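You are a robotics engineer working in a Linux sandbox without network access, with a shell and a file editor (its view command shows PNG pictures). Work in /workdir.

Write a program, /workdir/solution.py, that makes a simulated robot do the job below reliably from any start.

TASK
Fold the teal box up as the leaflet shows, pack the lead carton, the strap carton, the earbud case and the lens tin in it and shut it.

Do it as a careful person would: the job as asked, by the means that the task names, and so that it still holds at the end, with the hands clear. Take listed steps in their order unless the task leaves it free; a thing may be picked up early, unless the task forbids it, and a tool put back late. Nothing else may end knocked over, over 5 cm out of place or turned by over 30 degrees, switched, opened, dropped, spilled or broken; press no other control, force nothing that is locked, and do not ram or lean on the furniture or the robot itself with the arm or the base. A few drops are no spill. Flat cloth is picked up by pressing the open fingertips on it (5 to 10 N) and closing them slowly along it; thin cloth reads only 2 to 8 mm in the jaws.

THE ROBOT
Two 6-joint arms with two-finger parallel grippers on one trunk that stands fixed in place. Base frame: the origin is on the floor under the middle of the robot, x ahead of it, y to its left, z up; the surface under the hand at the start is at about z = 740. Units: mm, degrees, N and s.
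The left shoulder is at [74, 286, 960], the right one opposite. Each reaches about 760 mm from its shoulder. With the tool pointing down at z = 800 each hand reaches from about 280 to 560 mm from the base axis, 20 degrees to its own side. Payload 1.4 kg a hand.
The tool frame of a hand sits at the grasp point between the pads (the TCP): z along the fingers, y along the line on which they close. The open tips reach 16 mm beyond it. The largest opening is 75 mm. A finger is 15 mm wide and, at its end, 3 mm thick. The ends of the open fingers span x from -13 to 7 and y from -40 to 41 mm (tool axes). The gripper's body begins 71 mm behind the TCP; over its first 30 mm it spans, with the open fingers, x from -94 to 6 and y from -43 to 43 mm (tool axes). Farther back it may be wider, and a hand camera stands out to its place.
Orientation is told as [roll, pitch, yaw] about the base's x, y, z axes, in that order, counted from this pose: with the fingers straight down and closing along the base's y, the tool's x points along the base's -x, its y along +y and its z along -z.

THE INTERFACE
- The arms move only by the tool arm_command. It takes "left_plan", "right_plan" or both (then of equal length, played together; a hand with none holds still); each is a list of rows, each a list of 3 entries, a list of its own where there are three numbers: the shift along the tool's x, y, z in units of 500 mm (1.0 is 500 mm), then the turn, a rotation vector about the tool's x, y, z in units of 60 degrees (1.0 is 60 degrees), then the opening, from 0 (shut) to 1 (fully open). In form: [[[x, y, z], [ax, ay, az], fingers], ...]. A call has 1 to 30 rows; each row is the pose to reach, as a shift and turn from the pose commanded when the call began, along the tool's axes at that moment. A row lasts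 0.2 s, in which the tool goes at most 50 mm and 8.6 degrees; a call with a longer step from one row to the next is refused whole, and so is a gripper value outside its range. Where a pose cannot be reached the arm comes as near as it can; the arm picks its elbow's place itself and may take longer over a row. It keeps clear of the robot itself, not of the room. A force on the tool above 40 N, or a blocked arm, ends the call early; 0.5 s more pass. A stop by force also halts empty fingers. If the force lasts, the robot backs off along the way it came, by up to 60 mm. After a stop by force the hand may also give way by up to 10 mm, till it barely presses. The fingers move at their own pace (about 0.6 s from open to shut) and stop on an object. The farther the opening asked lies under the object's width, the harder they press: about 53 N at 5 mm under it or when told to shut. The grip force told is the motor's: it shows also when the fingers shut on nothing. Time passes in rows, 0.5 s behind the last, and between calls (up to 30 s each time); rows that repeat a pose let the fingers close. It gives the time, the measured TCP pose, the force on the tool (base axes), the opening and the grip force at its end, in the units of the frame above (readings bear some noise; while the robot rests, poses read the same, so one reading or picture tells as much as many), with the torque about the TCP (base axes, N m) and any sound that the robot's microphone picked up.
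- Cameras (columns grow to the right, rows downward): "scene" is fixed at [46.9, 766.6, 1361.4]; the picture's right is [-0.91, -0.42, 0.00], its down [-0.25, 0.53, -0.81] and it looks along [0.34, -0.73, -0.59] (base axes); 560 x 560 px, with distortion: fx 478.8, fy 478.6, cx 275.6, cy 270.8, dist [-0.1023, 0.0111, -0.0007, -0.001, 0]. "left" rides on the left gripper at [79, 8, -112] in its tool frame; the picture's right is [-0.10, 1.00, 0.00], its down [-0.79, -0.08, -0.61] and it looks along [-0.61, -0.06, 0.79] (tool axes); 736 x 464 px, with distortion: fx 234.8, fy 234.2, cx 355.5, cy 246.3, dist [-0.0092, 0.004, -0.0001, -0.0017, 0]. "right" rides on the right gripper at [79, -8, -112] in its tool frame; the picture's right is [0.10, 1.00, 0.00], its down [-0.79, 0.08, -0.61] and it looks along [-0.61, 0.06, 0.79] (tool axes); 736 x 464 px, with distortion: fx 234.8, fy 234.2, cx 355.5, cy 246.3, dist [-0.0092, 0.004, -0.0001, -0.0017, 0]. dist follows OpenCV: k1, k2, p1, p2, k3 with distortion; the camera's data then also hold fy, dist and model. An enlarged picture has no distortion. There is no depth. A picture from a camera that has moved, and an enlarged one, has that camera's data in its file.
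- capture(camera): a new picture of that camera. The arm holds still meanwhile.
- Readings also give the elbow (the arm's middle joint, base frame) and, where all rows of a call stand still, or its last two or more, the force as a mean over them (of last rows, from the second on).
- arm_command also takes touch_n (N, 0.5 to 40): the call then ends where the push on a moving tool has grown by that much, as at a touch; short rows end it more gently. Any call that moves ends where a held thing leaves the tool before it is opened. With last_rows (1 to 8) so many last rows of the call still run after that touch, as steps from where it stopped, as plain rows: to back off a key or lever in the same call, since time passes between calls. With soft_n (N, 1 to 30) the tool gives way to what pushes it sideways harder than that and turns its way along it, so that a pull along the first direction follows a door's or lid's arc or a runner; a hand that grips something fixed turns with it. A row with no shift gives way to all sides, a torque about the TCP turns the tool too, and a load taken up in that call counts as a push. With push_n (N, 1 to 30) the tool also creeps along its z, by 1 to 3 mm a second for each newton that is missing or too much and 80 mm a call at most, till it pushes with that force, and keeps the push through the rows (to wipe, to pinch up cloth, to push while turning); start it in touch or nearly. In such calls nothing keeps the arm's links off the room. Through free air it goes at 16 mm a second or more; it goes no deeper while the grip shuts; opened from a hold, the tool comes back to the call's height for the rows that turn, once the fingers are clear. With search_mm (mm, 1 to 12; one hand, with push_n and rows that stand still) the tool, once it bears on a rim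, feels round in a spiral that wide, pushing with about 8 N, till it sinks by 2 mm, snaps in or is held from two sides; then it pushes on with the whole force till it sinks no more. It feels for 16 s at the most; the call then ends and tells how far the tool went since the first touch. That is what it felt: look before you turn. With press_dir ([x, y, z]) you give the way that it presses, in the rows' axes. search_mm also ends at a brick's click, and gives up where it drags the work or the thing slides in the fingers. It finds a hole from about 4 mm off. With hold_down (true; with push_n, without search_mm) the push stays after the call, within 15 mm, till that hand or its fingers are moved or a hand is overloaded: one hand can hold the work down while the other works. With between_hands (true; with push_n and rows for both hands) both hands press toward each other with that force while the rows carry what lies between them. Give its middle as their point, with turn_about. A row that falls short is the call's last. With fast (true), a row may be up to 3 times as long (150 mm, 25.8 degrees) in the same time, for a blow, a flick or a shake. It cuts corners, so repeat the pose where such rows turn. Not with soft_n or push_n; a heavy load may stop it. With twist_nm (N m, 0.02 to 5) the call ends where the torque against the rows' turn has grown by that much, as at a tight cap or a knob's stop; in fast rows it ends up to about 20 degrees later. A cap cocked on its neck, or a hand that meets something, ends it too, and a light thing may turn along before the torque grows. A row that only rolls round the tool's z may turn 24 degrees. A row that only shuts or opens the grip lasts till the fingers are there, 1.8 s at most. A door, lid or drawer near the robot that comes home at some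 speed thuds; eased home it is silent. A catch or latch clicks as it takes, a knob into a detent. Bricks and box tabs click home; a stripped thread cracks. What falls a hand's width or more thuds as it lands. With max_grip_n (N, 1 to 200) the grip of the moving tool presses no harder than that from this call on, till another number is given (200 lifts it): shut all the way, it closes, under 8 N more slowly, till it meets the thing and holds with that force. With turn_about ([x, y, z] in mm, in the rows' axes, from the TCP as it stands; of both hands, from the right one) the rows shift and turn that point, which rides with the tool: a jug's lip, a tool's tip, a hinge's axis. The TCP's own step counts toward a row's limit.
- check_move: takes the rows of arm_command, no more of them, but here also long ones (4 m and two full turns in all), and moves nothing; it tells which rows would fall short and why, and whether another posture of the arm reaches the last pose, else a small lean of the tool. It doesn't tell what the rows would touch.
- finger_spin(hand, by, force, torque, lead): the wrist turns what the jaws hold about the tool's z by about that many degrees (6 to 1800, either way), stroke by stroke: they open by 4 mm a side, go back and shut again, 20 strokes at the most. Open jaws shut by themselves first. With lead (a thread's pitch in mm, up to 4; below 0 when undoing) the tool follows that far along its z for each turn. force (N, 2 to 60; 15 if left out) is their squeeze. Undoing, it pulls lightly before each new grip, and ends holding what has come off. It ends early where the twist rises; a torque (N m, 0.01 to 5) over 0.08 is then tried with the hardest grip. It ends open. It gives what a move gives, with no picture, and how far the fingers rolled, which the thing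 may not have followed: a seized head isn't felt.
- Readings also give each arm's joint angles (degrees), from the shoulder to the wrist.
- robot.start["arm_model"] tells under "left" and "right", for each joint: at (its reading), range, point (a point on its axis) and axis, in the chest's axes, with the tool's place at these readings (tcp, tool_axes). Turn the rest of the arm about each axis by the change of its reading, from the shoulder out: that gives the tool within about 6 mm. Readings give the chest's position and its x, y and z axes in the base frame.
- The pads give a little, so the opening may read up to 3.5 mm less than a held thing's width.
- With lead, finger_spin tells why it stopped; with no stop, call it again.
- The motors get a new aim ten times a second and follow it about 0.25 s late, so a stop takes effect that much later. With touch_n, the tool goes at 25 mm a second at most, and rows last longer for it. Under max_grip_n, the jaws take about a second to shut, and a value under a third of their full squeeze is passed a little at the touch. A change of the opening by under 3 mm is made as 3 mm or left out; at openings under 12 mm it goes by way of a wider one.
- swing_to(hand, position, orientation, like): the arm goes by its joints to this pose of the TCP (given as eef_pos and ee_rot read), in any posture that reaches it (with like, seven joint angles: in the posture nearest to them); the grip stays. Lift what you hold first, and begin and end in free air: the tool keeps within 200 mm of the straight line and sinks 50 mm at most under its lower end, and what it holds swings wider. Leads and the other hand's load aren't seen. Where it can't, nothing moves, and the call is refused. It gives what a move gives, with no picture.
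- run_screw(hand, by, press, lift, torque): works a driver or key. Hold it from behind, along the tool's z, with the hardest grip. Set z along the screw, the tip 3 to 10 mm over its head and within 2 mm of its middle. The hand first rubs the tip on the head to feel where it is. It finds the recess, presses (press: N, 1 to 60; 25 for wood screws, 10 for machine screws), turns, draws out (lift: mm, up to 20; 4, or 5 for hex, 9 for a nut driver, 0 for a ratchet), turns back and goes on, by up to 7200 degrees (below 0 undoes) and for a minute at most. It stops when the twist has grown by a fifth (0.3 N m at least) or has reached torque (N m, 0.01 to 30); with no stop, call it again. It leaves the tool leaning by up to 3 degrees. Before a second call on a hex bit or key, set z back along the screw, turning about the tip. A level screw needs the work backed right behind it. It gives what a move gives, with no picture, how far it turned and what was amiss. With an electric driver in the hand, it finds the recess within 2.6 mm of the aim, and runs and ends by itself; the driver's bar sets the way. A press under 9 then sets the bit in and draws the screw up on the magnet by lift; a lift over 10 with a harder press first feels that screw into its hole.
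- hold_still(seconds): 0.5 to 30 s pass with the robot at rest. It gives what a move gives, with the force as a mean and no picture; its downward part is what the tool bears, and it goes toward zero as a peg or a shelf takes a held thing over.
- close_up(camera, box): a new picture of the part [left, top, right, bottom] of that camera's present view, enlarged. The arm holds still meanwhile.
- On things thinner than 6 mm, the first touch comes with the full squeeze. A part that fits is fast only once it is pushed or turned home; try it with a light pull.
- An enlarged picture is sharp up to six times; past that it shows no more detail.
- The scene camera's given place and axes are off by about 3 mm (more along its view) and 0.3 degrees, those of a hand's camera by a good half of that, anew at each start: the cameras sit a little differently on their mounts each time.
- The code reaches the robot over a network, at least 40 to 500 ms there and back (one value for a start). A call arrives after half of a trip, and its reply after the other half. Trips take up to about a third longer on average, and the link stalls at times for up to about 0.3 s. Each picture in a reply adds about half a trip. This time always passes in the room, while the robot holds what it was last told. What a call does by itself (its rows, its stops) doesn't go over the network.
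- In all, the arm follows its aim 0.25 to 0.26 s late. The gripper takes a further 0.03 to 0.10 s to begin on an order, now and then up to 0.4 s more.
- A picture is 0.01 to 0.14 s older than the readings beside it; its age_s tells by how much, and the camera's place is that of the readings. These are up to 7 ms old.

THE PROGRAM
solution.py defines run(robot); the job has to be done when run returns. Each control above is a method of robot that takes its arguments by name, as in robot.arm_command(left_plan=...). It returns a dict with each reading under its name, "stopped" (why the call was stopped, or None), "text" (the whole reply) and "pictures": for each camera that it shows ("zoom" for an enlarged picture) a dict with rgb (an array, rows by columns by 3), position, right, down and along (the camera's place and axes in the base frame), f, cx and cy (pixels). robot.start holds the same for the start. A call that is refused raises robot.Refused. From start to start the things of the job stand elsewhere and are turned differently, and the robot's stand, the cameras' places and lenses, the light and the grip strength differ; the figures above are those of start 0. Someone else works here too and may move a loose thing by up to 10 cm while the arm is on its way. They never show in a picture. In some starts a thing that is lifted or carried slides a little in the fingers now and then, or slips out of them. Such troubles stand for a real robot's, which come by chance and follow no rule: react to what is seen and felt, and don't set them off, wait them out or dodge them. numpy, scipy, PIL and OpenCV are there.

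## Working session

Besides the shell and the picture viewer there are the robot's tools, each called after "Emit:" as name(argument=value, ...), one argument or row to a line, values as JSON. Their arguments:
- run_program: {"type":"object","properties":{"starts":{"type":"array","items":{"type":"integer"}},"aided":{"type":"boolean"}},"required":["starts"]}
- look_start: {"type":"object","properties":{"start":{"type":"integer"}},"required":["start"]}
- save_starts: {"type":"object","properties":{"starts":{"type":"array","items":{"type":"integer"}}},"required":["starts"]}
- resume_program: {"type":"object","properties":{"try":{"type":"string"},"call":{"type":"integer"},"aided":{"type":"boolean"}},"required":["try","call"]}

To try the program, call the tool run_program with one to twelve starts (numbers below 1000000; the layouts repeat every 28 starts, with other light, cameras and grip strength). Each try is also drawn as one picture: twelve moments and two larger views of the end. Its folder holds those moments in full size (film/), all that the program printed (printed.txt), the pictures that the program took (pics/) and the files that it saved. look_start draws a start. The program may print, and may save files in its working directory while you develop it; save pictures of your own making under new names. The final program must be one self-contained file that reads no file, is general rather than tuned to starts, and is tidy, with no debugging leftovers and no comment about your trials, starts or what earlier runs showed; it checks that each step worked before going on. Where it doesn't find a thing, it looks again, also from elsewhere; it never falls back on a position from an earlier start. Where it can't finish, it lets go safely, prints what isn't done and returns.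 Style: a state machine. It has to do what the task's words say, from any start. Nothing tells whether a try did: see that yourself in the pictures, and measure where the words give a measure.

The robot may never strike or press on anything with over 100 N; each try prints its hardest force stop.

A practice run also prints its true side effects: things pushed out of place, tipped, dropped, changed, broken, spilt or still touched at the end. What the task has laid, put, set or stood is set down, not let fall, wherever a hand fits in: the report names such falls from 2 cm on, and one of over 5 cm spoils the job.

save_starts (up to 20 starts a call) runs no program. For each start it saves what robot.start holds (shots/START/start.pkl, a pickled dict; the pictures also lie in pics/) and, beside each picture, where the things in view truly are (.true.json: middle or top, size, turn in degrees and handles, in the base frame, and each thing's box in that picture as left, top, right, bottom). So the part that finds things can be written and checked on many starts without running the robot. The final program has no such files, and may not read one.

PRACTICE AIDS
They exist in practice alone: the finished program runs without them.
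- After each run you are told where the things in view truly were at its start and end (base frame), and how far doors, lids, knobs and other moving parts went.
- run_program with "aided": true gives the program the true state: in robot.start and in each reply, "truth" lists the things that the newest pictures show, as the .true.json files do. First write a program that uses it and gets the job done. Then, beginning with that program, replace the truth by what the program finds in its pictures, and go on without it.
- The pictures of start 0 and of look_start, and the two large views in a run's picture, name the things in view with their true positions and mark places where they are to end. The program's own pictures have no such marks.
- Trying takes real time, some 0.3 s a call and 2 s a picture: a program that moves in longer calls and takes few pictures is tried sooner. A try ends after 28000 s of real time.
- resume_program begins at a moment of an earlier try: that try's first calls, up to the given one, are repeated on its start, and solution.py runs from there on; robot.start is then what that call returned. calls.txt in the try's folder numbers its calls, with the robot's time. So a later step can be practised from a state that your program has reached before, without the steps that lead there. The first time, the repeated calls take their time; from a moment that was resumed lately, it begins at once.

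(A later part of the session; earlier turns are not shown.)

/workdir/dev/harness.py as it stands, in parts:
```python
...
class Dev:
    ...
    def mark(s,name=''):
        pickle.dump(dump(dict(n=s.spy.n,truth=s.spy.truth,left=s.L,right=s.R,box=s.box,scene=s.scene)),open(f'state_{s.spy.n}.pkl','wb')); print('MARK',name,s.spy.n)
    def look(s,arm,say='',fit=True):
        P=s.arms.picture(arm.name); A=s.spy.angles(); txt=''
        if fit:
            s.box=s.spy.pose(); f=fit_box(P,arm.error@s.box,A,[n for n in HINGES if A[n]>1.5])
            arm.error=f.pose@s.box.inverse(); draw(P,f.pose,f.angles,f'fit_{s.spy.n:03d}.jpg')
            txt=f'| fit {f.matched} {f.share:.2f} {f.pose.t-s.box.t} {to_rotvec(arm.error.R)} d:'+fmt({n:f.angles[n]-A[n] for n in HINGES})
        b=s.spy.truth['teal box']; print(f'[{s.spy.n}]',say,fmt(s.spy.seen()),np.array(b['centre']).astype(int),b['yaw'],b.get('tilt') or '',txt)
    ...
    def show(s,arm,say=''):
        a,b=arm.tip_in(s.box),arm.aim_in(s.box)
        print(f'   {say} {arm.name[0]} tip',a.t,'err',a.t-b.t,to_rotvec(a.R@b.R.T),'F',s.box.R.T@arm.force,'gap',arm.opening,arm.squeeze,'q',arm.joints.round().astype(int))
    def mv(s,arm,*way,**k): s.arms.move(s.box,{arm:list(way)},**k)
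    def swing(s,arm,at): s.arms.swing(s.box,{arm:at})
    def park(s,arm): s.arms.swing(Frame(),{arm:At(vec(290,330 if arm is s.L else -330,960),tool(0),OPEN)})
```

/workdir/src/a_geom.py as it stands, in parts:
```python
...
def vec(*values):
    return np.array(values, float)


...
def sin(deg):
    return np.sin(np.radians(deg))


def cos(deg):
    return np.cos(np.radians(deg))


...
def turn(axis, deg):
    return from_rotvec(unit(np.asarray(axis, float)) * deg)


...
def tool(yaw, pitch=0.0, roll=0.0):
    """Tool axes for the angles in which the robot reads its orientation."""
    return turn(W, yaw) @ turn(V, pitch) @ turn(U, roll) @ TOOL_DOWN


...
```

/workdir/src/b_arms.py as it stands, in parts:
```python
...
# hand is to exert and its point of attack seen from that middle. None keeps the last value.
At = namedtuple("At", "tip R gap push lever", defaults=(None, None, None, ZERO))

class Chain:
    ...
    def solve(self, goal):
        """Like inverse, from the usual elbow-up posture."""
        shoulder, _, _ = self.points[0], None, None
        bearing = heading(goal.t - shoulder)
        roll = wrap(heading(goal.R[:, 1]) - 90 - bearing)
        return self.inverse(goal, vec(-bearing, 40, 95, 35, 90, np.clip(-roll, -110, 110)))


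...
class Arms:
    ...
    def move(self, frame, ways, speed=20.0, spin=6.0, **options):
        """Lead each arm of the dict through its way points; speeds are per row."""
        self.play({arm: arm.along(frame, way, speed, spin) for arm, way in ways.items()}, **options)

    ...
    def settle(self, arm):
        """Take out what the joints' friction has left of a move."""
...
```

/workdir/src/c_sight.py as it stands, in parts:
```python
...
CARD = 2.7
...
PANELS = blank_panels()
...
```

```bash
cd /workdir; cat src/c_sight.py dev/harness.py dev/p2.py dev/e12.py dev/mk.py dev/sheet.py
```

```text
# ----------------------------------------------------------------- pictures

class Picture:
    """A picture with its camera."""

    def __init__(self, data):
        self.rgb = data["rgb"]
        self.height, self.width = self.rgb.shape[:2]
        self.camera = Frame(np.array([data["right"], data["down"], data["along"]]).T, data["position"])
        self.focal = vec(data["f"], data.get("fy", data["f"]))
        self.centre = vec(data["cx"], data["cy"])
        self.dist = np.array(data.get("dist", np.zeros(5)), float)
        smooth = cv2.GaussianBlur(self.rgb.astype(np.float32), (0, 0), 0.6)
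        self.teal = (smooth[..., 1:].mean(-1) - smooth[..., 0]) / (smooth.mean(-1) + 12)

    def project(self, points):
        local = (np.asarray(points, float) - self.camera.t) @ self.camera.R
        depth = np.maximum(local[..., 2], 1.0)
        x, y = local[..., 0] / depth, local[..., 1] / depth
        k1, k2, p1, p2, k3 = self.dist
        r2 = x * x + y * y
        k = 1 + k1 * r2 + k2 * r2 ** 2 + k3 * r2 ** 3
        bent = np.stack([x * k + 2 * p1 * x * y + p2 * (r2 + 2 * x * x),
                         y * k + p1 * (r2 + 2 * y * y) + 2 * p2 * x * y], -1)
        return np.where((r2 < 4)[..., None], bent * self.focal + self.centre, -1e4)

    def rays(self, pixels):
        K = np.array([[self.focal[0], 0, self.centre[0]], [0, self.focal[1], self.centre[1]], [0, 0, 1]])
        flat = cv2.undistortPoints(np.asarray(pixels, float).reshape(-1, 1, 2), K, self.dist)[:, 0]
        return np.c_[flat, np.ones(len(flat))] @ self.camera.R.T

    def holds(self, pixels, border=3):
        x, y = pixels[..., 0], pixels[..., 1]
        return (x > border) & (x < self.width - border) & (y > border) & (y < self.height - border)

    @staticmethod
    def sample(image, pixels):
        return map_coordinates(image, [pixels[..., 1], pixels[..., 0]], order=1, mode="nearest")


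# ------------------------------------------------------------------ the box
# Box frame: u across the blank, v towards the lid, w up from the table; origin under the
# middle of the bottom. Panels are given as they lie in the flat blank.

CARD = 2.7


class Panel:
    def __init__(self, parent, hinge, outward, outline, creases, holes=()):
        self.parent, self.outward = parent, outward
        self.hinge = vec(*hinge, CARD / 2)
        self.axis = np.cross(outward, W)
        self.outline = np.array(outline, float)
        self.length = ((self.outline - hinge) @ outward[:2]).max()
        rim = np.array(self.rim_of(self.outline, creases, 1)
                       + [point for hole in holes for point in self.rim_of(np.array(hole), (), -1)])
        self.rim, self.normals, self.on_crease = rim[:, :3], rim[:, 3:6], rim[:, 6] > 0
        self.corner = self.outline.min(0) - 2
        self.mask = np.zeros(((self.outline.max(0) - self.corner + 2) * 2).astype(int)[::-1], np.uint8)
        cv2.fillPoly(self.mask, [np.round((np.array(line) - self.corner) * 2).astype(np.int32)
                                 for line in (outline, *holes)], 1)

    @staticmethod
    def rim_of(line, creases, side):
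        ends = np.roll(line, -1, 0)
        side = side * np.sign((line[:, 0] * ends[:, 1] - line[:, 1] * ends[:, 0]).sum())
        rim = []
        for index, (a, b) in enumerate(zip(line, ends)):
            size = np.linalg.norm(b - a)
            along = (b - a) / size
            rim += [(*(a + along * s), CARD / 2, side * along[1], -side * along[0], 0, index in creases)
                    for s in np.arange(2.5, size - 2.5, 4.0)]
        return rim

    def covers(self, points):
        cell = np.round((points[..., :2] - self.corner) * 2).astype(int)
        return self.mask[np.clip(cell[..., 1], 0, self.mask.shape[0] - 1),
                         np.clip(cell[..., 0], 0, self.mask.shape[1] - 1)] > 0


def blank_panels():
    def both(half):
        return half + [(-u, v) for u, v in half[::-1]]

    slots = [[(s * 34.7, -73.5), (s * 71.3, -73.5), (s * 71.3, -69), (s * 34.7, -69)] for s in (-1, 1)]
    panels = {
        "bottom": Panel(None, (0, 0), V, both([(96.6, -76.7), (96.6, 76.6)]), (0, 1, 2, 3), slots),
        "front": Panel("bottom", (0, -76.7), -V, both([(97, -76.7), (97, -129.7)]), (1, 3)),
        "top": Panel("front", (0, -129.7), -V, both([(93.2, -129.7), (93.2, -136.3)]), (1, 3)),
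        "inner": Panel("top", (0, -136.3), -V, both([(93, -136.3), (90.3, -187.5), (70, -187.5), (68, -190.5),
                                                    (37, -190.5), (35.5, -187.5)]), (11,)),
        "back": Panel("bottom", (0, 76.6), V, both([(96, 76.6), (96, 129.7)]), (1, 3)),
        "lid": Panel("back", (0, 129.7), V, both([(92.3, 129.7), (92.3, 272.6)]), (0, 1, 2, 3)),
        "flap": Panel("lid", (0, 272.6), V, both([(86.5, 272.6), (75, 314.5)]), (3,)),
    }
    wing = [(92.3, 135), (98, 136.5), (108.5, 141), (118.5, 151), (127.5, 165), (136.3, 183), (136.3, 245.7),
            (92.3, 263)]
    ear = [(98.7, 73.3), (146.7, 73.3), (146.7, 114), (136.8, 132.6), (98.7, 132.6)]
    for s, side in ((-1, "left"), (1, "right")):
        panels[f"{side} side"] = Panel("bottom", (s * 96.6, 0), s * U, [
            (s * 96.6, -73.3), (s * 148.5, -73.3), (s * 148.5, 73.3), (s * 96.6, 73.3)], (0, 2, 3))
        panels[f"{side} wing"] = Panel("lid", (s * 92.3, 210), s * U, [(s * u, v) for u, v in wing], (7,))
        for e, end in ((-1, "front"), (1, "back")):
            panels[f"{side} {end} ear"] = Panel(f"{side} side", (s * 122, e * 73.3), e * V,
                                                [(s * u, e * v) for u, v in ear], (0,))
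    return panels


PANELS = blank_panels()
HINGES = [name for name in PANELS if name != "bottom"]
RIM_PANEL = np.concatenate([[k] * len(p.rim) for k, p in enumerate(PANELS.values())])
RIM_CREASE = np.concatenate([p.on_crease for p in PANELS.values()])


def panel_frames(pose, angles):
    """For each panel, where its points in the flat blank have got to."""
    frames = {"bottom": pose}
    for name in HINGES:
        panel = PANELS[name]
        frames[name] = frames[panel.parent] @ Frame.about(panel.hinge, turn(panel.axis, angles[name]))
    return frames


def card_in_the_way(frames, eye, points):
    """Per panel and point: where the ray from the eye meets the panel, 1 being the point itself."""
    hits = np.full((len(PANELS), len(points)), np.inf)
    for k, (name, panel) in enumerate(PANELS.items()):
        back = frames[name].inverse()
        start = back(eye)
        ray = back(points) - start
        share = (CARD / 2 - start[2]) / np.where(np.abs(ray[:, 2]) < 1e-6, 1e-6, ray[:, 2])
        met = (share > 0) & (share < 50)
        met[met] = panel.covers(start + share[met, None] * ray[met])
        hits[k, met] = share[met]
    return hits


Rim = namedtuple("Rim", "points pixels across panel")


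def visible_rim(picture, frames):
    """The points of the card's rim at which the picture should change from teal to something else."""
    eye = picture.camera.t
    points, normals, faces = [], [], []
    for name, panel in PANELS.items():
        frame = frames[name]
        face = frame.R[:, 2] * np.sign((eye - frame(panel.hinge)) @ frame.R[:, 2])
        points.append(frame(panel.rim) + face * CARD / 2)
        normals.append(panel.normals @ frame.R.T)
        faces.append(np.tile(face, (len(panel.rim), 1)))
    points, normals, faces = map(np.concatenate, (points, normals, faces))
    sight = eye - points
    distance = np.linalg.norm(sight, axis=1)
    sight /= distance[:, None]
    pixels = picture.project(points)
    tangent = picture.project(points + np.cross(faces, normals)) - pixels
    across = tangent[:, ::-1] * (1, -1) / (np.linalg.norm(tangent, axis=1)[:, None] + 1e-9)
    stretch = ((picture.project(points + normals) - pixels) * across).sum(1)
    across *= np.sign(stretch)[:, None]
    scale = picture.focal[0] / distance
    facing, cut = (faces * sight).sum(1), (normals * sight).sum(1)
    beyond = points + normals * np.clip(1.6 / (np.abs(stretch) + 1e-6), 1.2, 12)[:, None] - faces * CARD / 2
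    hits = card_in_the_way(frames, eye, np.r_[points - normals - faces * CARD / 2, beyond])
    hits[RIM_PANEL, np.arange(len(points))] = np.inf
    hidden, behind = hits.min(0).reshape(2, -1)
    shows_cut = ~RIM_CREASE & (cut * CARD * scale > 1.2) & (behind > 1.01)
    good = picture.holds(pixels) & (hidden > 0.995) & (facing > 0.12) & (np.isinf(behind) | shows_cut)
    return Rim(points[good], pixels[good], across[good], RIM_PANEL[good])


def find_edges(picture, rim, reach):
    """For each rim point, the offset in pixels to the nearest change from teal to brown, or nan."""
    offsets = np.arange(-reach - 3, reach + 4.01, 0.5)
    profile = picture.sample(picture.teal, rim.pixels[:, None] + rim.across[:, None] * offsets[:, None])
    drop = profile[:, 4:-8] - profile[:, 8:-4]
    before, at, after = drop[:, :-2], drop[:, 1:-1], drop[:, 2:]
    outside = np.lib.stride_tricks.sliding_window_view(profile[:, 7:-1], 7, axis=1)
    low, last = outside.min(-1), outside[..., -1]
    not_grey = (low < -0.12) | (last > low + 0.12)
    edge = (at >= before) & (at > after) & (at > 0.17) & (profile[:, 3:-11] > 0.3) & not_grey
    places = offsets[7:-7]
    nearest = np.where(edge, np.abs(places), np.inf).argmin(1)
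    pick = np.arange(len(nearest)), nearest
    curve = np.minimum(before[pick] - 2 * at[pick] + after[pick], -1e-6)
    return np.where(edge[pick], places[nearest] + 0.25 * (before[pick] - after[pick]) / curve, np.nan)


def unveiled(picture, rim):
    """Which rim points are not behind the grey robot."""
    inside = picture.sample(picture.teal, rim.pixels - 2 * rim.across)
    outside = picture.sample(picture.teal, rim.pixels + 2 * rim.across)
    return (inside > 0.3) | (inside < -0.15) | (outside < -0.15)


def moved_by(name):
    """Which panels turn with a hinge."""
    def below(panel):
        return panel is not None and (panel == name or below(PANELS[panel].parent))
    return np.array([below(panel) for panel in PANELS])


MOVED_BY = {name: moved_by(name) for name in HINGES}
Fit = namedtuple("Fit", "pose angles matched share")


def fit_box(picture, pose, angles, loose=(), reaches=(24, 16, 10, 6, 4, 3, 2)):
    """Fit the box's pose, and the loose hinges' angles, to the edges in a picture."""
    angles, first, total = dict(angles), dict(angles), np.zeros(6)
    for reach in reaches:
        for _ in range(2):
            frames = panel_frames(pose, angles)
            rim = visible_rim(picture, frames)
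            offsets = find_edges(picture, rim, reach)
            found = ~np.isnan(offsets)
            if found.sum() < 12:
                return Fit(pose, angles, 0, 0.0)
            points, pixels, across, panel = (part[found] for part in rim)
            offsets, middle = offsets[found], points.mean(0)
            motions = [np.tile(axis, (len(points), 1)) for axis in np.eye(3)]
            motions += [np.cross(axis, points - middle) * np.radians(1) for axis in np.eye(3)]
            for name in loose:
                frame, own = frames[name], PANELS[name]
                motions.append(np.cross(frame.R @ own.axis, points - frame(own.hinge))
                               * np.radians(1) * MOVED_BY[name][panel, None])
            J = np.array([((picture.project(points + 0.1 * m) - pixels) * across).sum(1) * 10 for m in motions]).T
            doubt = np.r_[25, 25, 6, 2, 2, 8, np.full(len(loose), 10.0)]
            prior = (reach / doubt) ** 2
            gone = np.r_[total, [angles[name] - first[name] for name in loose]]
            step = np.zeros(len(doubt))
            for _ in range(3):
                weight = 1 / (1 + ((offsets - J @ step) / (reach / 4)) ** 2)
                step = np.linalg.solve(J.T @ (J * weight[:, None]) + np.diag(prior),
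                                       J.T @ (weight * offsets) - prior * gone)
            total += step[:6]
            pose = Frame(t=step[:3]) @ Frame.about(middle, from_rotvec(step[3:6])) @ pose
            for name, change in zip(loose, step[6:]):
                angles[name] += change
    matched = int((np.abs(offsets) < 1.2).sum())
    return Fit(pose, angles, matched, matched / max(matched, unveiled(picture, rim).sum(), 1))


import pickle,io
np.set_printoptions(precision=1,suppress=True,linewidth=160)
TN={'front':'front wall','top':'wall top','inner':'inner wall','back':'back wall','flap':'lid flap','left wing':'left lid wing','right wing':'right lid wing'}
def tname(n): return 'teal box '+TN.get(n,n)
def short(n): return ''.join(w[0] for w in n.split()).upper() if ' ' in n else n
def fmt(a,lim=1.5): return ' '.join(f'{short(k)}={v:.0f}' for k,v in a.items() if abs(v)>lim)
class Spy:
    """counts calls and keeps the truth"""
    def __init__(s,robot,n=0):
        s.robot=robot; s.start=robot.start; s.Refused=robot.Refused; s.n=n; s.truth={}; s.note(robot.start)
    def note(s,r):
        if r.get('truth'):
            s.fresh={t['name']:t for t in r['truth']}; s.truth.update(s.fresh)
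    def __getattr__(s,k):
        def f(**a):
            r=getattr(s.robot,k)(**a); s.n+=1; s.last=r; s.note(r); return r
        return f
    def angles(s): return {n:s.truth.get(tname(n),{}).get('now',0.) for n in HINGES}
    def seen(s): return {n:s.fresh[tname(n)]['now'] for n in HINGES if tname(n) in s.fresh}
    def pose(s):
        b=s.truth['teal box']; return Frame.on_table(*b['centre'][:2],b['yaw'])
def dump(o):
    if isinstance(o,dict): return {k:dump(v) for k,v in o.items()}
    if type(o).__name__ in('Frame','Arm','Chain'): return ('OBJ',type(o).__name__,dump(o.__dict__))
    return o
def undump(o):
    if isinstance(o,dict): return {k:undump(v) for k,v in o.items()}
    if isinstance(o,tuple) and len(o)==3 and isinstance(o[0],str) and o[0]=='OBJ':
        c=globals()[o[1]]; x=c.__new__(c); x.__dict__.update(undump(o[2])); return x
    return o
def draw(picture,pose,angles,name=None):
    im=cv2.resize(((picture.rgb[...,::-1]/255.)**.8*255).astype(np.uint8),None,fx=2,fy=2,interpolation=cv2.INTER_CUBIC)
    rim=visible_rim(picture,panel_frames(pose,angles)); o=find_edges(picture,rim,2)
    for p,d in zip(rim.pixels,o): cv2.circle(im,tuple(np.round((p*2+.5)*8).astype(int)),12,(0,255,255) if abs(d)<1.2 else (0,0,255),-1,cv2.LINE_AA,3)
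    if name: cv2.imwrite(name,im)
    return im
class Dev:
    def __init__(s,robot):
        if STATE:
            d=undump(pickle.loads(STATE)); s.spy=Spy(robot,d['n']); s.spy.truth={**d['truth'],**s.spy.truth}
            s.arms=Arms.__new__(Arms); s.arms.robot=s.spy; s.arms.left,s.arms.right=d['left'],d['right']; s.box=d['box']; s.scene=d['scene']
        else:
            s.spy=Spy(robot); s.arms=Arms(s.spy); s.box=s.spy.pose(); s.scene={k:v for k,v in robot.start['pictures']['scene'].items() if k!='rgb'}
        s.L,s.R=s.arms.left,s.arms.right
    def mark(s,name=''):
        pickle.dump(dump(dict(n=s.spy.n,truth=s.spy.truth,left=s.L,right=s.R,box=s.box,scene=s.scene)),open(f'state_{s.spy.n}.pkl','wb')); print('MARK',name,s.spy.n)
    def look(s,arm,say='',fit=True):
        P=s.arms.picture(arm.name); A=s.spy.angles(); txt=''
        if fit:
            s.box=s.spy.pose(); f=fit_box(P,arm.error@s.box,A,[n for n in HINGES if A[n]>1.5])
            arm.error=f.pose@s.box.inverse(); draw(P,f.pose,f.angles,f'fit_{s.spy.n:03d}.jpg')
            txt=f'| fit {f.matched} {f.share:.2f} {f.pose.t-s.box.t} {to_rotvec(arm.error.R)} d:'+fmt({n:f.angles[n]-A[n] for n in HINGES})
        b=s.spy.truth['teal box']; print(f'[{s.spy.n}]',say,fmt(s.spy.seen()),np.array(b['centre']).astype(int),b['yaw'],b.get('tilt') or '',txt)
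    def zoom(s,say='',p=(0,0,30),size=380):
        P=Picture(dict(s.scene,rgb=np.zeros((560,560,3),np.uint8))); q=s.box(vec(*p)); c=P.project(q[None])[0]
        h=max(47,size/2*P.focal[0]/P.camera.inverse()(q)[2]); c=np.clip(c,h,560-h)
        s.arms.picture('scene',[c[0]-h,c[1]-h,c[0]+h,c[1]+h]); b=s.spy.truth['teal box']
        print(f'[{s.spy.n}]',say,fmt(s.spy.seen()),np.array(b['centre']).astype(int),b['yaw'],b.get('tilt') or '')
    def show(s,arm,say=''):
        a,b=arm.tip_in(s.box),arm.aim_in(s.box)
        print(f'   {say} {arm.name[0]} tip',a.t,'err',a.t-b.t,to_rotvec(a.R@b.R.T),'F',s.box.R.T@arm.force,'gap',arm.opening,arm.squeeze,'q',arm.joints.round().astype(int))
    def mv(s,arm,*way,**k): s.arms.move(s.box,{arm:list(way)},**k)
    def swing(s,arm,at): s.arms.swing(s.box,{arm:at})
    def park(s,arm): s.arms.swing(Frame(),{arm:At(vec(290,330 if arm is s.L else -330,960),tool(0),OPEN)})
def side_two(G,name,lifter,holder,tops,N=6):
    p=PANELS[name]; s=p.outward[0]
    Rh=tool(90,-30); hold=vec(-s*25,-40,CARD)
    def at(th,F=0,gap=26,dz=0,out=0):
        lean=np.interp(th,[0,50,110],[-6,-6,0] if s>0 else [-15,-15,0]); Q=turn(p.axis,lean)@tool(-90,-25); y=Q[:,1]*np.sign(Q[:,1]@p.outward)
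        if th<=90: tip=p.hinge+p.outward*(p.length*cos(th)+CARD/2*sin(th)+out)+W*(p.length*sin(th)-CARD/2*cos(th)-np.interp(th,[45,90],[0,14])+dz)
        else: tip=p.hinge+p.outward*(38*cos(th)+CARD/2*sin(th))+W*(38*sin(th)-CARD/2*cos(th))
        tip=tip+V*35
        if th<90: push=-p.outward*np.interp(th,[0,40,90],[N,N,3.5])+W*np.interp(th,[0,3,20,50,90],[-1,1,2,1,0])
        else: push=3.5*(-p.outward*sin(th)+W*cos(th))
        return At(tip-y*gap/2,Q,gap,push*F,y*gap/2)
    G.arms.swing(G.box,{lifter:at(0,dz=130),holder:At(hold+vec(0,-70,110),Rh,60)}); G.look(lifter,'L'); G.look(holder,'H')
    G.arms.move(G.box,{lifter:[at(0,dz=25,out=7)],holder:[At(hold+W*15)]}); G.look(lifter,'L')
    G.mv(lifter,at(0,dz=7,out=7)); G.arms.settle(lifter); G.show(lifter)
    G.arms.move(G.box,{lifter:[at(0,out=7)._replace(push=-W*2.5)],holder:[At(hold),At(push=-W*25)]},speed=4); G.show(lifter); G.show(holder)
    G.mv(lifter,at(0,out=0)._replace(push=-W*2-p.outward*2),at(0,1),at(0,1),speed=3); G.look(lifter,'pre',False); G.show(lifter); G.mark()
    cur=0
    for top in tops:
        G.mv(lifter,*[at(t,1) for t in np.arange(cur+5,top+1,5)],speed=5); G.look(lifter,f'to {top}',False); G.show(lifter); cur=top
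        if top>=90:
            cur=top-65; G.mv(lifter,*[at(t,0) for t in np.arange(top,cur-1,-5)],speed=6); G.look(lifter,'rest',False)
    return at
def side_two(G,name,lifter,holder,tops,N=6):
    p=PANELS[name]; s=p.outward[0]
    Rh=tool(90,-30); hold=vec(-s*25,-40,CARD)
    def at(th,F=0,gap=26,dz=0,out=0):
        lean=np.interp(th,[0,50,110],[-6,-6,0] if s>0 else [-15,-15,0]); Q=turn(p.axis,lean)@tool(-90,-25); y=Q[:,1]*np.sign(Q[:,1]@p.outward)
        if th<=90: tip=p.hinge+p.outward*(p.length*cos(th)+CARD/2*sin(th)+out)+W*(p.length*sin(th)-CARD/2*cos(th)-np.interp(th,[45,90],[0,14])+dz)
        else: tip=p.hinge+p.outward*(38*cos(th)+CARD/2*sin(th))+W*(38*sin(th)-CARD/2*cos(th))
        tip=tip+V*35
        if th<90: push=-p.outward*np.interp(th,[0,40,90],[N,N,3.5])+W*np.interp(th,[0,3,20,50,90],[-1,1,2,1,0])
        else: push=3.5*(-p.outward*sin(th)+W*cos(th))
        return At(tip-y*gap/2,Q,gap,push*F,y*gap/2)
    G.arms.swing(G.box,{lifter:at(0,dz=130),holder:At(hold+vec(0,-70,110),Rh,60)}); G.look(lifter,'L'); G.look(holder,'H')
    G.arms.move(G.box,{lifter:[at(0,dz=25,out=7)],holder:[At(hold+W*15)]}); G.look(lifter,'L')
    G.mv(lifter,at(0,dz=7,out=7)); G.arms.settle(lifter); G.show(lifter)
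    G.arms.move(G.box,{lifter:[at(0,out=7)._replace(push=-W*2.5)],holder:[At(hold),At(push=-W*25)]},speed=4); G.show(lifter); G.show(holder)
    G.mv(lifter,at(0,out=0)._replace(push=-W*2-p.outward*2),at(0,1),at(0,1),speed=3); G.look(lifter,'pre',False); G.show(lifter); G.mark()
    cur=0
    for top in tops:
        G.mv(lifter,*[at(t,1) for t in np.arange(cur+5,top+1,5)],speed=5); G.look(lifter,f'to {top}',False); G.show(lifter); cur=top
        if top>=90:
            cur=top-65; G.mv(lifter,*[at(t,0) for t in np.arange(top,cur-1,-5)],speed=6); G.look(lifter,'rest',False)
    return at
def run(robot):
    G=Dev(robot); L,R=G.L,G.R
    G.park(R)
    at=side_two(G,'left side',L,R,(20,50,90,110,130,150))
    G.mark()
import sys,glob
st=None
if len(sys.argv)>2:
    st=open(glob.glob(f'runs/{int(sys.argv[2]):03d}_*/state_{sys.argv[3]}.pkl')[0],'rb').read()
src=''.join(open(f).read() for f in sorted(glob.glob('src/[a-y]_*.py')))+f'STATE={st!r}\n'+open('dev/harness.py').read()+open(f'dev/{sys.argv[1]}.py').read()
open('solution.py','w').write(src)
import sys,glob,cv2,numpy as np
d=glob.glob(f'runs/{int(sys.argv[1]):03d}_*')[0]
kind=sys.argv[2] if len(sys.argv)>2 else 'zoom'
fs=sorted(f for f in glob.glob(d+'/pics/*.png') if any(k in f.split('/')[-1] for k in kind.split(',')) and not f.split('/')[-1].startswith('000'))
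if len(sys.argv)>3: fs=eval('fs['+sys.argv[3]+']') if ':' in sys.argv[3] else [fs[int(i)] for i in sys.argv[3].split(',')]
H=int(sys.argv[4]) if len(sys.argv)>4 else 380
ims=[]
for f in fs:
    im=cv2.imread(f); im=cv2.resize(im,(int(im.shape[1]*H/im.shape[0]),H),interpolation=cv2.INTER_AREA); im=((im/255.)**.8*255).astype(np.uint8)
    cv2.putText(im,f.split('/')[-1][:-4],(4,16),0,.55,(0,255,255),2); ims.append(im)
rows=[[]]
for im in ims:
    if sum(i.shape[1] for i in rows[-1])+im.shape[1]>1560: rows.append([])
    rows[-1].append(im)
rows=[np.hstack(r) for r in rows]; W=max(r.shape[1] for r in rows)
cv2.imwrite('tmp/a.png',np.vstack([np.pad(r,((0,0),(0,W-r.shape[1]),(0,0))) for r in rows]))
```

```bash
cd /workdir; sed -i 's/defaults=(None, None, None, ZERO))/defaults=(None, None, None, None, ZERO))/; s/shoulder, _, _ = self.points\[0\], None, None/shoulder = self.points[0]/' src/b_arms.py; python3 dev/mk.py e12; ls runs/025_start0 runs/025_start0/pics
```

```text
runs/025_start0:
calls.txt
film
film.png
fit_003.jpg
fit_004.jpg
fit_006.jpg
pics
printed.txt
solution.py

runs/025_start0/pics:
000_left.json
000_left.png
000_right.json
000_right.png
000_scene.json
000_scene.png
004_left.json
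004_left.png
005_right.json
005_right.png
007_left.json
007_left.png
```

Emit:
run_program(
  starts=[0],
  aided=true,
)

```text
start 0: the program ran to its end; ended at 60 s after 31 calls; force stops 0; side effects: order box is still touched; picture: runs/026_start0/film.png
truly, at the start (base frame, mm): teal box middle [411.0, 96.0, 741.0], turned 8.0 degrees; lead carton middle [417.0, -174.0, 750.0], turned 153.0 degrees; teal box inside top [411.0, 98.0, 743.0], turned 8.0 degrees; strap carton middle [302.0, -185.0, 748.0], turned 4.0 degrees; earbud case middle [382.0, -249.0, 750.0], turned 7.0 degrees; lens tin middle [555.0, -209.0, 749.0], turned -145.0 degrees; teal box left side middle [289.0, 79.0, 741.0], turned to 0.0 degrees (shut 90.0, open 0.0); teal box left front ear middle [303.0, -22.0, 741.0], turned to -0.0 degrees (shut 90.0, open 0.0); teal box left back ear middle [275.0, 181.0, 741.0], turned to 0.0 degrees (shut 90.0, open 0.0); teal box front wall middle [425.0, -6.0, 741.0], turned to -0.0 degrees (shut 90.0, open 0.0); teal box wall top middle [429.0, -36.0, 741.0], turned to -0.0 degrees (shut 90.0, open 0.0); teal box back wall middle [397.0, 199.0, 741.0], turned to -0.0 degrees (shut 90.0, open 0.0); teal box inner wall middle [434.0, -65.0, 741.0], turned to -0.0 degrees (shut 90.0, open 0.0); teal box left lid wing middle [271.0, 283.0, 741.0], turned to 0.0 degrees (shut 90.0, open 0.0); teal box lid middle [383.0, 296.0, 741.0], turned to 0.0 degrees (shut 90.0, open 0.0); teal box right side middle [533.0, 113.0, 741.0], turned to 0.0 degrees (shut 90.0, open 0.0)
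truly, at the end (base frame, mm): teal box middle [411.0, 96.0, 741.0], turned 8.0 degrees; lead carton middle [417.0, -174.0, 750.0], turned 153.0 degrees; teal box inside top [411.0, 98.0, 743.0], turned 8.0 degrees; strap carton middle [302.0, -185.0, 748.0], turned 4.0 degrees; earbud case middle [382.0, -249.0, 750.0], turned 7.0 degrees; teal box front wall middle [426.0, -6.0, 742.0], turned to 0.1 degrees (shut 90.0, open 0.0); teal box left side middle [289.0, 79.0, 742.0], turned to -0.0 degrees (shut 90.0, open 0.0); teal box wall top middle [430.0, -35.0, 742.0], turned to -0.0 degrees (shut 90.0, open 0.0); teal box left back ear middle [276.0, 181.0, 742.0], turned to 0.0 degrees (shut 90.0, open 0.0); teal box right front ear middle [547.0, 12.0, 742.0], turned to 0.0 degrees (shut 90.0, open 0.0); teal box right side middle [533.0, 113.0, 741.0], turned to 0.1 degrees (shut 90.0, open 0.0); teal box inner wall middle [434.0, -65.0, 742.0], turned to -0.0 degrees (shut 90.0, open 0.0); teal box back wall middle [397.0, 199.0, 742.0], turned to 0.0 degrees (shut 90.0, open 0.0); teal box left front ear middle [304.0, -22.0, 742.0], turned to 0.0 degrees (shut 90.0, open 0.0); teal box right back ear middle [519.0, 215.0, 742.0], turned to 0.0 degrees (shut 90.0, open 0.0); teal box left lid wing middle [272.0, 284.0, 742.0], turned to -0.0 degrees (shut 90.0, open 0.0)
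truly, parts that move: teal box left side turns from 90 (shut) to 0 (open) degrees: 0 at the start, 0 to 0 on the way, -0 at the end; teal box left front ear turns from 90 (shut) to 0 (open) degrees: -0 at the start, -0 to -0 on the way, 0 at the end; teal box left back ear turns from 90 (shut) to 0 (open) degrees: 0 at the start, 0 to 0 on the way, 0 at the end; teal box front wall turns from 90 (shut) to 0 (open) degrees: -0 at the start, -0 to 0.1 on the way, 0.1 at the end; teal box wall top turns from 90 (shut) to 0 (open) degrees: -0 at the start, -0 to -0 on the way, -0 at the end; teal box back wall turns from 90 (shut) to 0 (open) degrees: -0 at the start, -0 to -0 on the way, 0 at the end; teal box inner wall turns from 90 (shut) to 0 (open) degrees: -0 at the start, -0 to -0 on the way, -0 at the end; teal box left lid wing turns from 90 (shut) to 0 (open) degrees: 0 at the start, 0 to 0 on the way, -0 at the end
[3] L  [411  96 741] 8.0  | fit 211 0.80 [  4.5 -20.   17.8] [-1.1 -2.8 -2.2] d:
[4] H  [411  96 741] 8.0  | fit 266 0.75 [ 8.3 12.4  4.7] [ 1.3 -4.4  1.5] d:
[6] L  [411  96 741] 8.0  | fit 175 0.80 [ -2.4 -21.1  16.6] [-1.1 -2.6 -2.2] d:
    l tip [-136.5   24.5   16.9] err [  6.4 -10.5   6.5] [-2.1 -1.1  0.4] F [ 0.1  0.3 -2. ] gap 26.4 0.1 q [ 50   9 155 -18  88 -37]
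    l tip [-144.1   30.5    4.5] err [-1.1 -4.6  1.1] [-0.5  0.5  0.2] F [-0.9  2.8 11.2] gap 26.3 0.1 q [ 50  12 156 -19  88 -37]
    r tip [ 21.5 -40.8  -2.9] err [-3.5 -0.8 -5.6] [-1.2  0.4 -0. ] F [-2.  -2.5 27.5] gap 59.6 0.1 q [ 39  62  62  40  66 -55]
[11] pre  [411  96 741] 8.0  
    l tip [-139.    33.6    4.2] err [-3.  -1.4  0.8] [-0.1  0.9 -0.1] F [-10.7   4.1  11.1] gap 26.9 3.0 q [ 48  12 155 -18  87 -39]
MARK  11
[13] to 20  [411  96 741] 8.0  
    l tip [-94.6  15.5  46.5] err [ 38.7 -19.6  25.3] [-4.6 -8.5  1.7] F [-1.2 -0.2 -2.8] gap 26.4 0.2 q [ 46   6 153 -19  91 -41]
[15] to 50  [411  96 741] 8.0  
    l tip [-83.3  21.4  65.6] err [ 35.1 -13.6  23.6] [-3.3 -8.3  2. ] F [-0.8  0.4 -2.9] gap 26.4 0.1 q [ 44   2 150 -10  90 -43]
[17] to 90  [411  96 741] 8.0  
    l tip [-60.9  29.   47.8] err [24.1 -6.   7.5] [-1.  -5.3  0.5] F [-2.8  1.4  0. ] gap 26.4 0.0 q [ 34  11 136   5  77 -49]
[19] rest  [411  96 741] 8.0  
[21] to 110  [411  96 741] 8.0  
    l tip [-50.9  31.8  41.5] err [20.9 -3.2  3.9] [-0.5 -4.6  0.4] F [-3.3  1.1  0.1] gap 26.4 0.0 q [ 31  16 130  12  73 -51]
[23] rest  [411  96 741] 8.0  
[25] to 130  [411  96 741] 8.0  
    l tip [-43.1  34.4  31.5] err [17.1 -0.6  0.2] [ 0.1 -3.7  0.3] F [-2.2  1.5  0.8] gap 26.4 0.1 q [ 29  19 128  12  72 -53]
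[27] rest  [411  96 741] 8.0  
[29] to 150  [411  96 741] 8.0  
    l tip [-42.9  37.8  17.4] err [ 8.5  2.8 -4.1] [ 0.5 -2.1  0.1] F [-2.7  1.   1.7] gap 26.4 0.1 q [ 28  22 127  12  71 -53]
[31] rest  [411  96 741] 8.0  
MARK  31
```

```bash
cd /workdir; ls runs/026_start0/pics; python3 dev/sheet.py 26 left 0:4 464
```

```text
000_left.json
000_left.png
000_right.json
000_right.png
000_scene.json
000_scene.png
004_left.json
004_left.png
005_right.json
005_right.png
007_left.json
007_left.png
014_left.json
014_left.png
016_left.json
016_left.png
018_left.json
018_left.png
021_left.json
021_left.png
024_left.json
024_left.png
027_left.json
027_left.png
029_left.json
029_left.png
032_left.json
032_left.png
034_left.json
034_left.png
037_left.json
037_left.png
039_left.json
039_left.png
```

View /workdir/tmp/a.png

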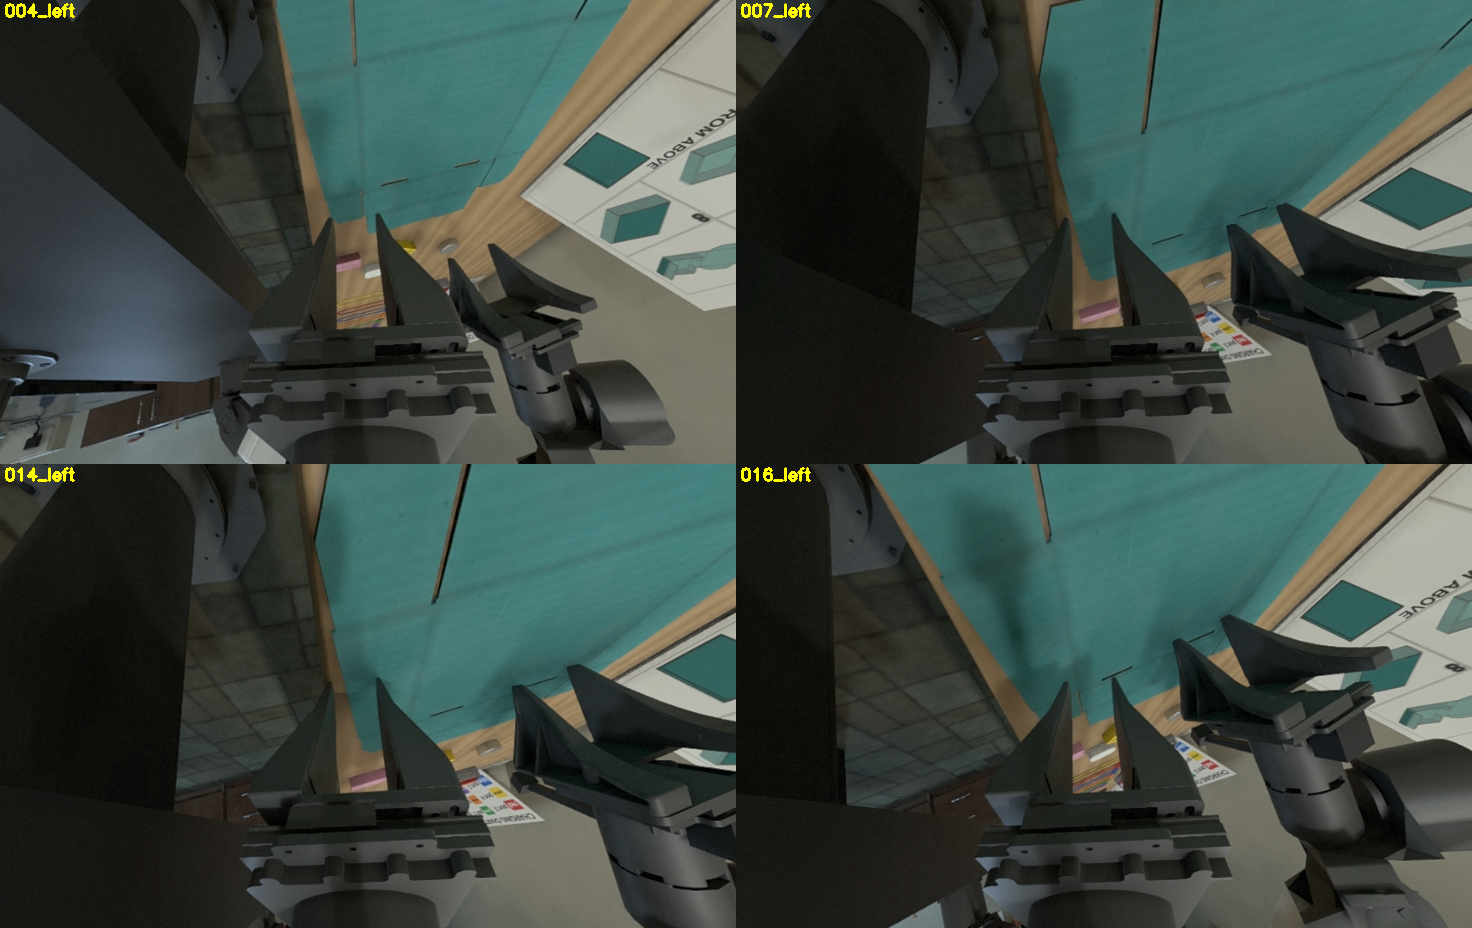

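View /workdir/runs/026_start0/film.png

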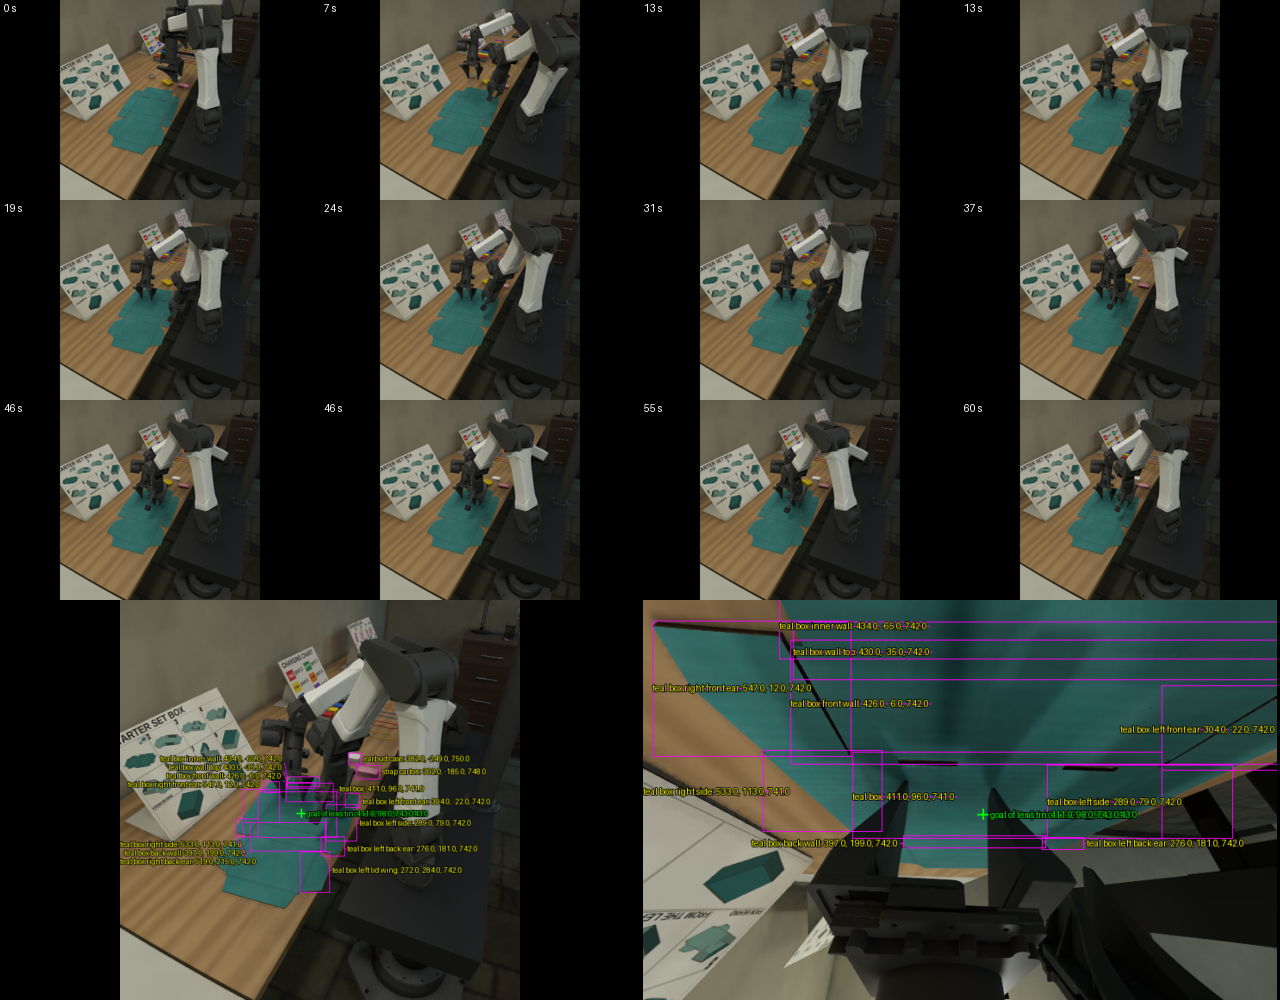

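```bash
cd /workdir; ls shots | head -40; ls shots/0 shots/0/pics; cat dev/load.py; python3 - <<'E'
import json,glob
for s in range(28):
    T={}
    for f in glob.glob(f'shots/{s}/pics/*.true.json')+glob.glob(f'shots/{s}/*.true.json'):
        d=json.load(open(f)); d=d if isinstance(d,list) else d.get('things',d)
        for t in d: T[t['name']]=t
    b=T['teal box']; print(s,[int(x) for x in b['centre'][:2]],b['yaw'],[(n[:4],int(T[n]['centre'][0]),int(T[n]['centre'][1])) for n in T if not n.startswith('teal')])
E
```

```text
0
1
10
11
12
13
14
15
16
17
18
19
2
20
21
22
23
24
25
26
27
3
4
5
6
7
8
9
shots/0:
pics
start.pkl

shots/0/pics:
000_left.json
000_left.png
000_left.true.json
000_right.json
000_right.png
000_right.true.json
000_scene.json
000_scene.png
000_scene.true.json
import glob,pickle,json,sys
for f in sorted(glob.glob('/workdir/src/[a-y]_*.py')): exec(compile(open(f).read(),f,'exec'))
STATE=None
exec(compile(open('/workdir/dev/harness.py').read(),'harness','exec'))
0 [411, 96] 8.0 [('lead', 417, -174), ('stra', 302, -185), ('earb', 382, -249), ('lens', 555, -209)]
1 [479, 168] 34.0 [('lead', 446, -254), ('stra', 332, -99), ('earb', 475, -332), ('lens', 476, -134), ('yell', 387, -485)]
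2 [443, 135] 21.0 [('lead', 640, -77), ('stra', 488, -340), ('earb', 401, -159), ('lens', 538, -107), ('yell', 437, -485), ('smal', 557, -461)]
3 [432, 239] 16.0 [('lead', 380, -137), ('stra', 336, -39), ('earb', 280, 82), ('lens', 660, -38)]
4 [455, 130] 7.0 [('lead', 529, -162), ('stra', 489, -53), ('earb', 391, -218), ('lens', 615, -84)]
5 [412, 183] -2.0 [('lead', 335, -237), ('stra', 438, -128), ('earb', 516, -91), ('lens', 583, -99), ('yell', 387, -385)]
6 [526, 80] 18.0 [('lead', 549, -358), ('stra', 432, -143), ('earb', 495, -219), ('lens', 621, -219)]
7 [505, 202] -168.0 [('lead', 400, -324), ('stra', 344, -96), ('earb', 523, -173), ('lens', 412, -215), ('yell', 387, -485), ('larg', 508, -509), ('smal', 507, -571), ('smal', 507, -461)]
8 [489, 246] 3.0 [('lead', 560, -9), ('stra', 444, -24), ('earb', 376, -189), ('lens', 471, -222)]
9 [458, 20] 14.0 [('lead', 567, -281), ('stra', 431, -235), ('earb', 673, -199), ('lens', 368, -323)]
10 [523, 106] 16.0 [('lead', 466, -158), ('stra', 382, -235), ('earb', 596, -134), ('lens', 556, -216), ('yell', 437, -435)]
11 [506, 214] -18.0 [('lead', 659, -133), ('stra', 431, -84), ('earb', 538, -169), ('lens', 537, -90), ('yell', 437, -435), ('larg', 558, -459), ('smal', 557, -411), ('smal', 557, -521)]
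12 [436, 150] -14.0 [('lead', 489, -225), ('stra', 325, -96), ('earb', 497, -125), ('lens', 342, -189)]
13 [408, 222] -2.0 [('lead', 307, 8), ('stra', 447, -49), ('earb', 327, -90), ('lens', 569, -43), ('yell', 387, -385)]
14 [552, 134] 28.0 [('lead', 452, -122), ('stra', 648, -208), ('earb', 765, -116), ('lens', 535, -136)]
15 [503, 228] -13.0 [('lead', 417, -166), ('stra', 390, -9), ('earb', 631, -14), ('lens', 504, -85), ('yell', 437, -335), ('smal', 557, -421), ('larg', 558, -359), ('smal', 557, -311)]
16 [389, 210] 11.0 [('lead', 424, -203), ('stra', 587, 56), ('earb', 383, -83), ('lens', 317, -201)]
17 [465, 149] 31.0 [('lead', 382, -224), ('stra', 477, -112), ('earb', 574, -110), ('lens', 650, -168)]
18 [454, 106] 170.0 [('lead', 364, -331), ('stra', 256, -303), ('earb', 546, -336), ('lens', 556, -248), ('yell', 337, -485), ('smal', 457, -461)]
19 [423, 229] 1.0 [('lead', 386, -80), ('stra', 631, -160), ('earb', 598, -39), ('lens', 547, -162), ('yell', 437, -385)]
20 [411, 226] 19.0 [('lead', 393, -41), ('stra', 267, -40), ('earb', 511, -18), ('lens', 330, -183), ('yell', 337, -385)]
21 [425, 74] -12.0 [('lead', 290, -280), ('stra', 261, -156), ('earb', 482, -197), ('lens', 395, -191), ('smal', 457, -461), ('yell', 337, -485), ('larg', 458, -509)]
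22 [392, 174] -23.0 [('lead', 337, -11), ('stra', 495, -51), ('earb', 593, -161), ('lens', 449, -156), ('yell', 387, -385), ('smal', 507, -361)]
23 [429, 115] 12.0 [('lead', 562, -315), ('stra', 545, -232), ('earb', 680, -118), ('lens', 376, -247), ('yell', 437, -535), ('larg', 558, -559)]
24 [366, 320] 29.0 [('lead', 277, 42), ('stra', 373, 11), ('earb', 499, 28), ('lens', 347, -156), ('yell', 337, -335), ('larg', 458, -359), ('smal', 457, -421), ('smal', 457, -311)]
25 [491, 51] 2.0 [('lead', 540, -238), ('stra', 730, -163), ('earb', 435, -252), ('lens', 680, -246)]
26 [451, 101] 1.0 [('lead', 348, -240), ('stra', 307, -84), ('earb', 502, -375), ('lens', 497, -198), ('yell', 337, -535), ('smal', 457, -511)]
27 [482, 164] 12.0 [('lead', 419, -257), ('stra', 392, -153), ('earb', 418, -351), ('lens', 536, -148), ('yell', 387, -485), ('smal', 507, -461)]
```

```bash
cd /workdir; cat > dev/p3.py <<'E'
def side_two(G,name,lifter,holder,tops,N=10,pitch=-15,lean0=-10):
    p=PANELS[name]; s=p.outward[0]
    Rh=tool(90,-30); hold=vec(-s*30,-45,CARD)
    def at(th,F=0,gap=30,dz=0,out=0):
        lean=np.interp(th,[0,50,110],[lean0,lean0,0]); Q=turn(p.axis,lean)@tool(-90,pitch); y=Q[:,1]*np.sign(Q[:,1]@p.outward)
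        if th<=90: tip=p.hinge+p.outward*(p.length*cos(th)+CARD/2*sin(th)+out)+W*(p.length*sin(th)-CARD/2*cos(th)-np.interp(th,[45,90],[0,14])+dz)
        else: tip=p.hinge+p.outward*(38*cos(th)+CARD/2*sin(th))+W*(38*sin(th)-CARD/2*cos(th))
        tip=tip+V*40
        if th<90: push=-p.outward*np.interp(th,[0,15,40,90],[N,N,6,3.5])+W*np.interp(th,[0,3,20,50,90],[-1,1,1,1,0])
        else: push=3.5*(-p.outward*sin(th)+W*cos(th))
        return At(tip-y*gap/2,Q,gap,push*F,y*gap/2)
    G.arms.swing(G.box,{lifter:at(0,dz=130),holder:At(hold+vec(0,-70,110),Rh,60)}); G.look(lifter,'L'); G.look(holder,'H')
    G.arms.move(G.box,{lifter:[at(0,dz=25,out=7)],holder:[At(hold+W*15)]}); G.look(lifter,'L')
    G.mv(lifter,at(0,dz=9,out=5)); G.show(lifter); G.arms.settle(lifter); G.show(lifter)
    G.arms.move(G.box,{lifter:[at(0,dz=2,out=5)._replace(push=-W*1)],holder:[At(hold),At(push=-W*25)]},speed=4); G.show(lifter); G.show(holder)
    G.mv(lifter,at(0,dz=1,out=0)._replace(push=-W*1-p.outward*4),at(0,1,dz=1),at(0,1,dz=1),speed=3); G.look(lifter,'pre',False); G.show(lifter); G.mark()
    cur=0
    for top in tops:
        G.mv(lifter,*[at(t,1) for t in np.arange(cur+2.5,top+1,2.5)],speed=5); G.look(lifter,f'to {top}',False); G.show(lifter); cur=top
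        if top>=90:
            cur=top-65; G.mv(lifter,*[at(t,0) for t in np.arange(top,cur-1,-5)],speed=6); G.look(lifter,'rest',False)
    return at
E
(cat dev/p3.py; cat <<'E'
def run(robot):
    G=Dev(robot); L,R=G.L,G.R
    G.park(R)
    at=side_two(G,'left side',L,R,(5,10,20,50,90,110,130,150))
    G.mark()
E
) > dev/e13.py; python3 dev/mk.py e13
```

```text
(no output)
```

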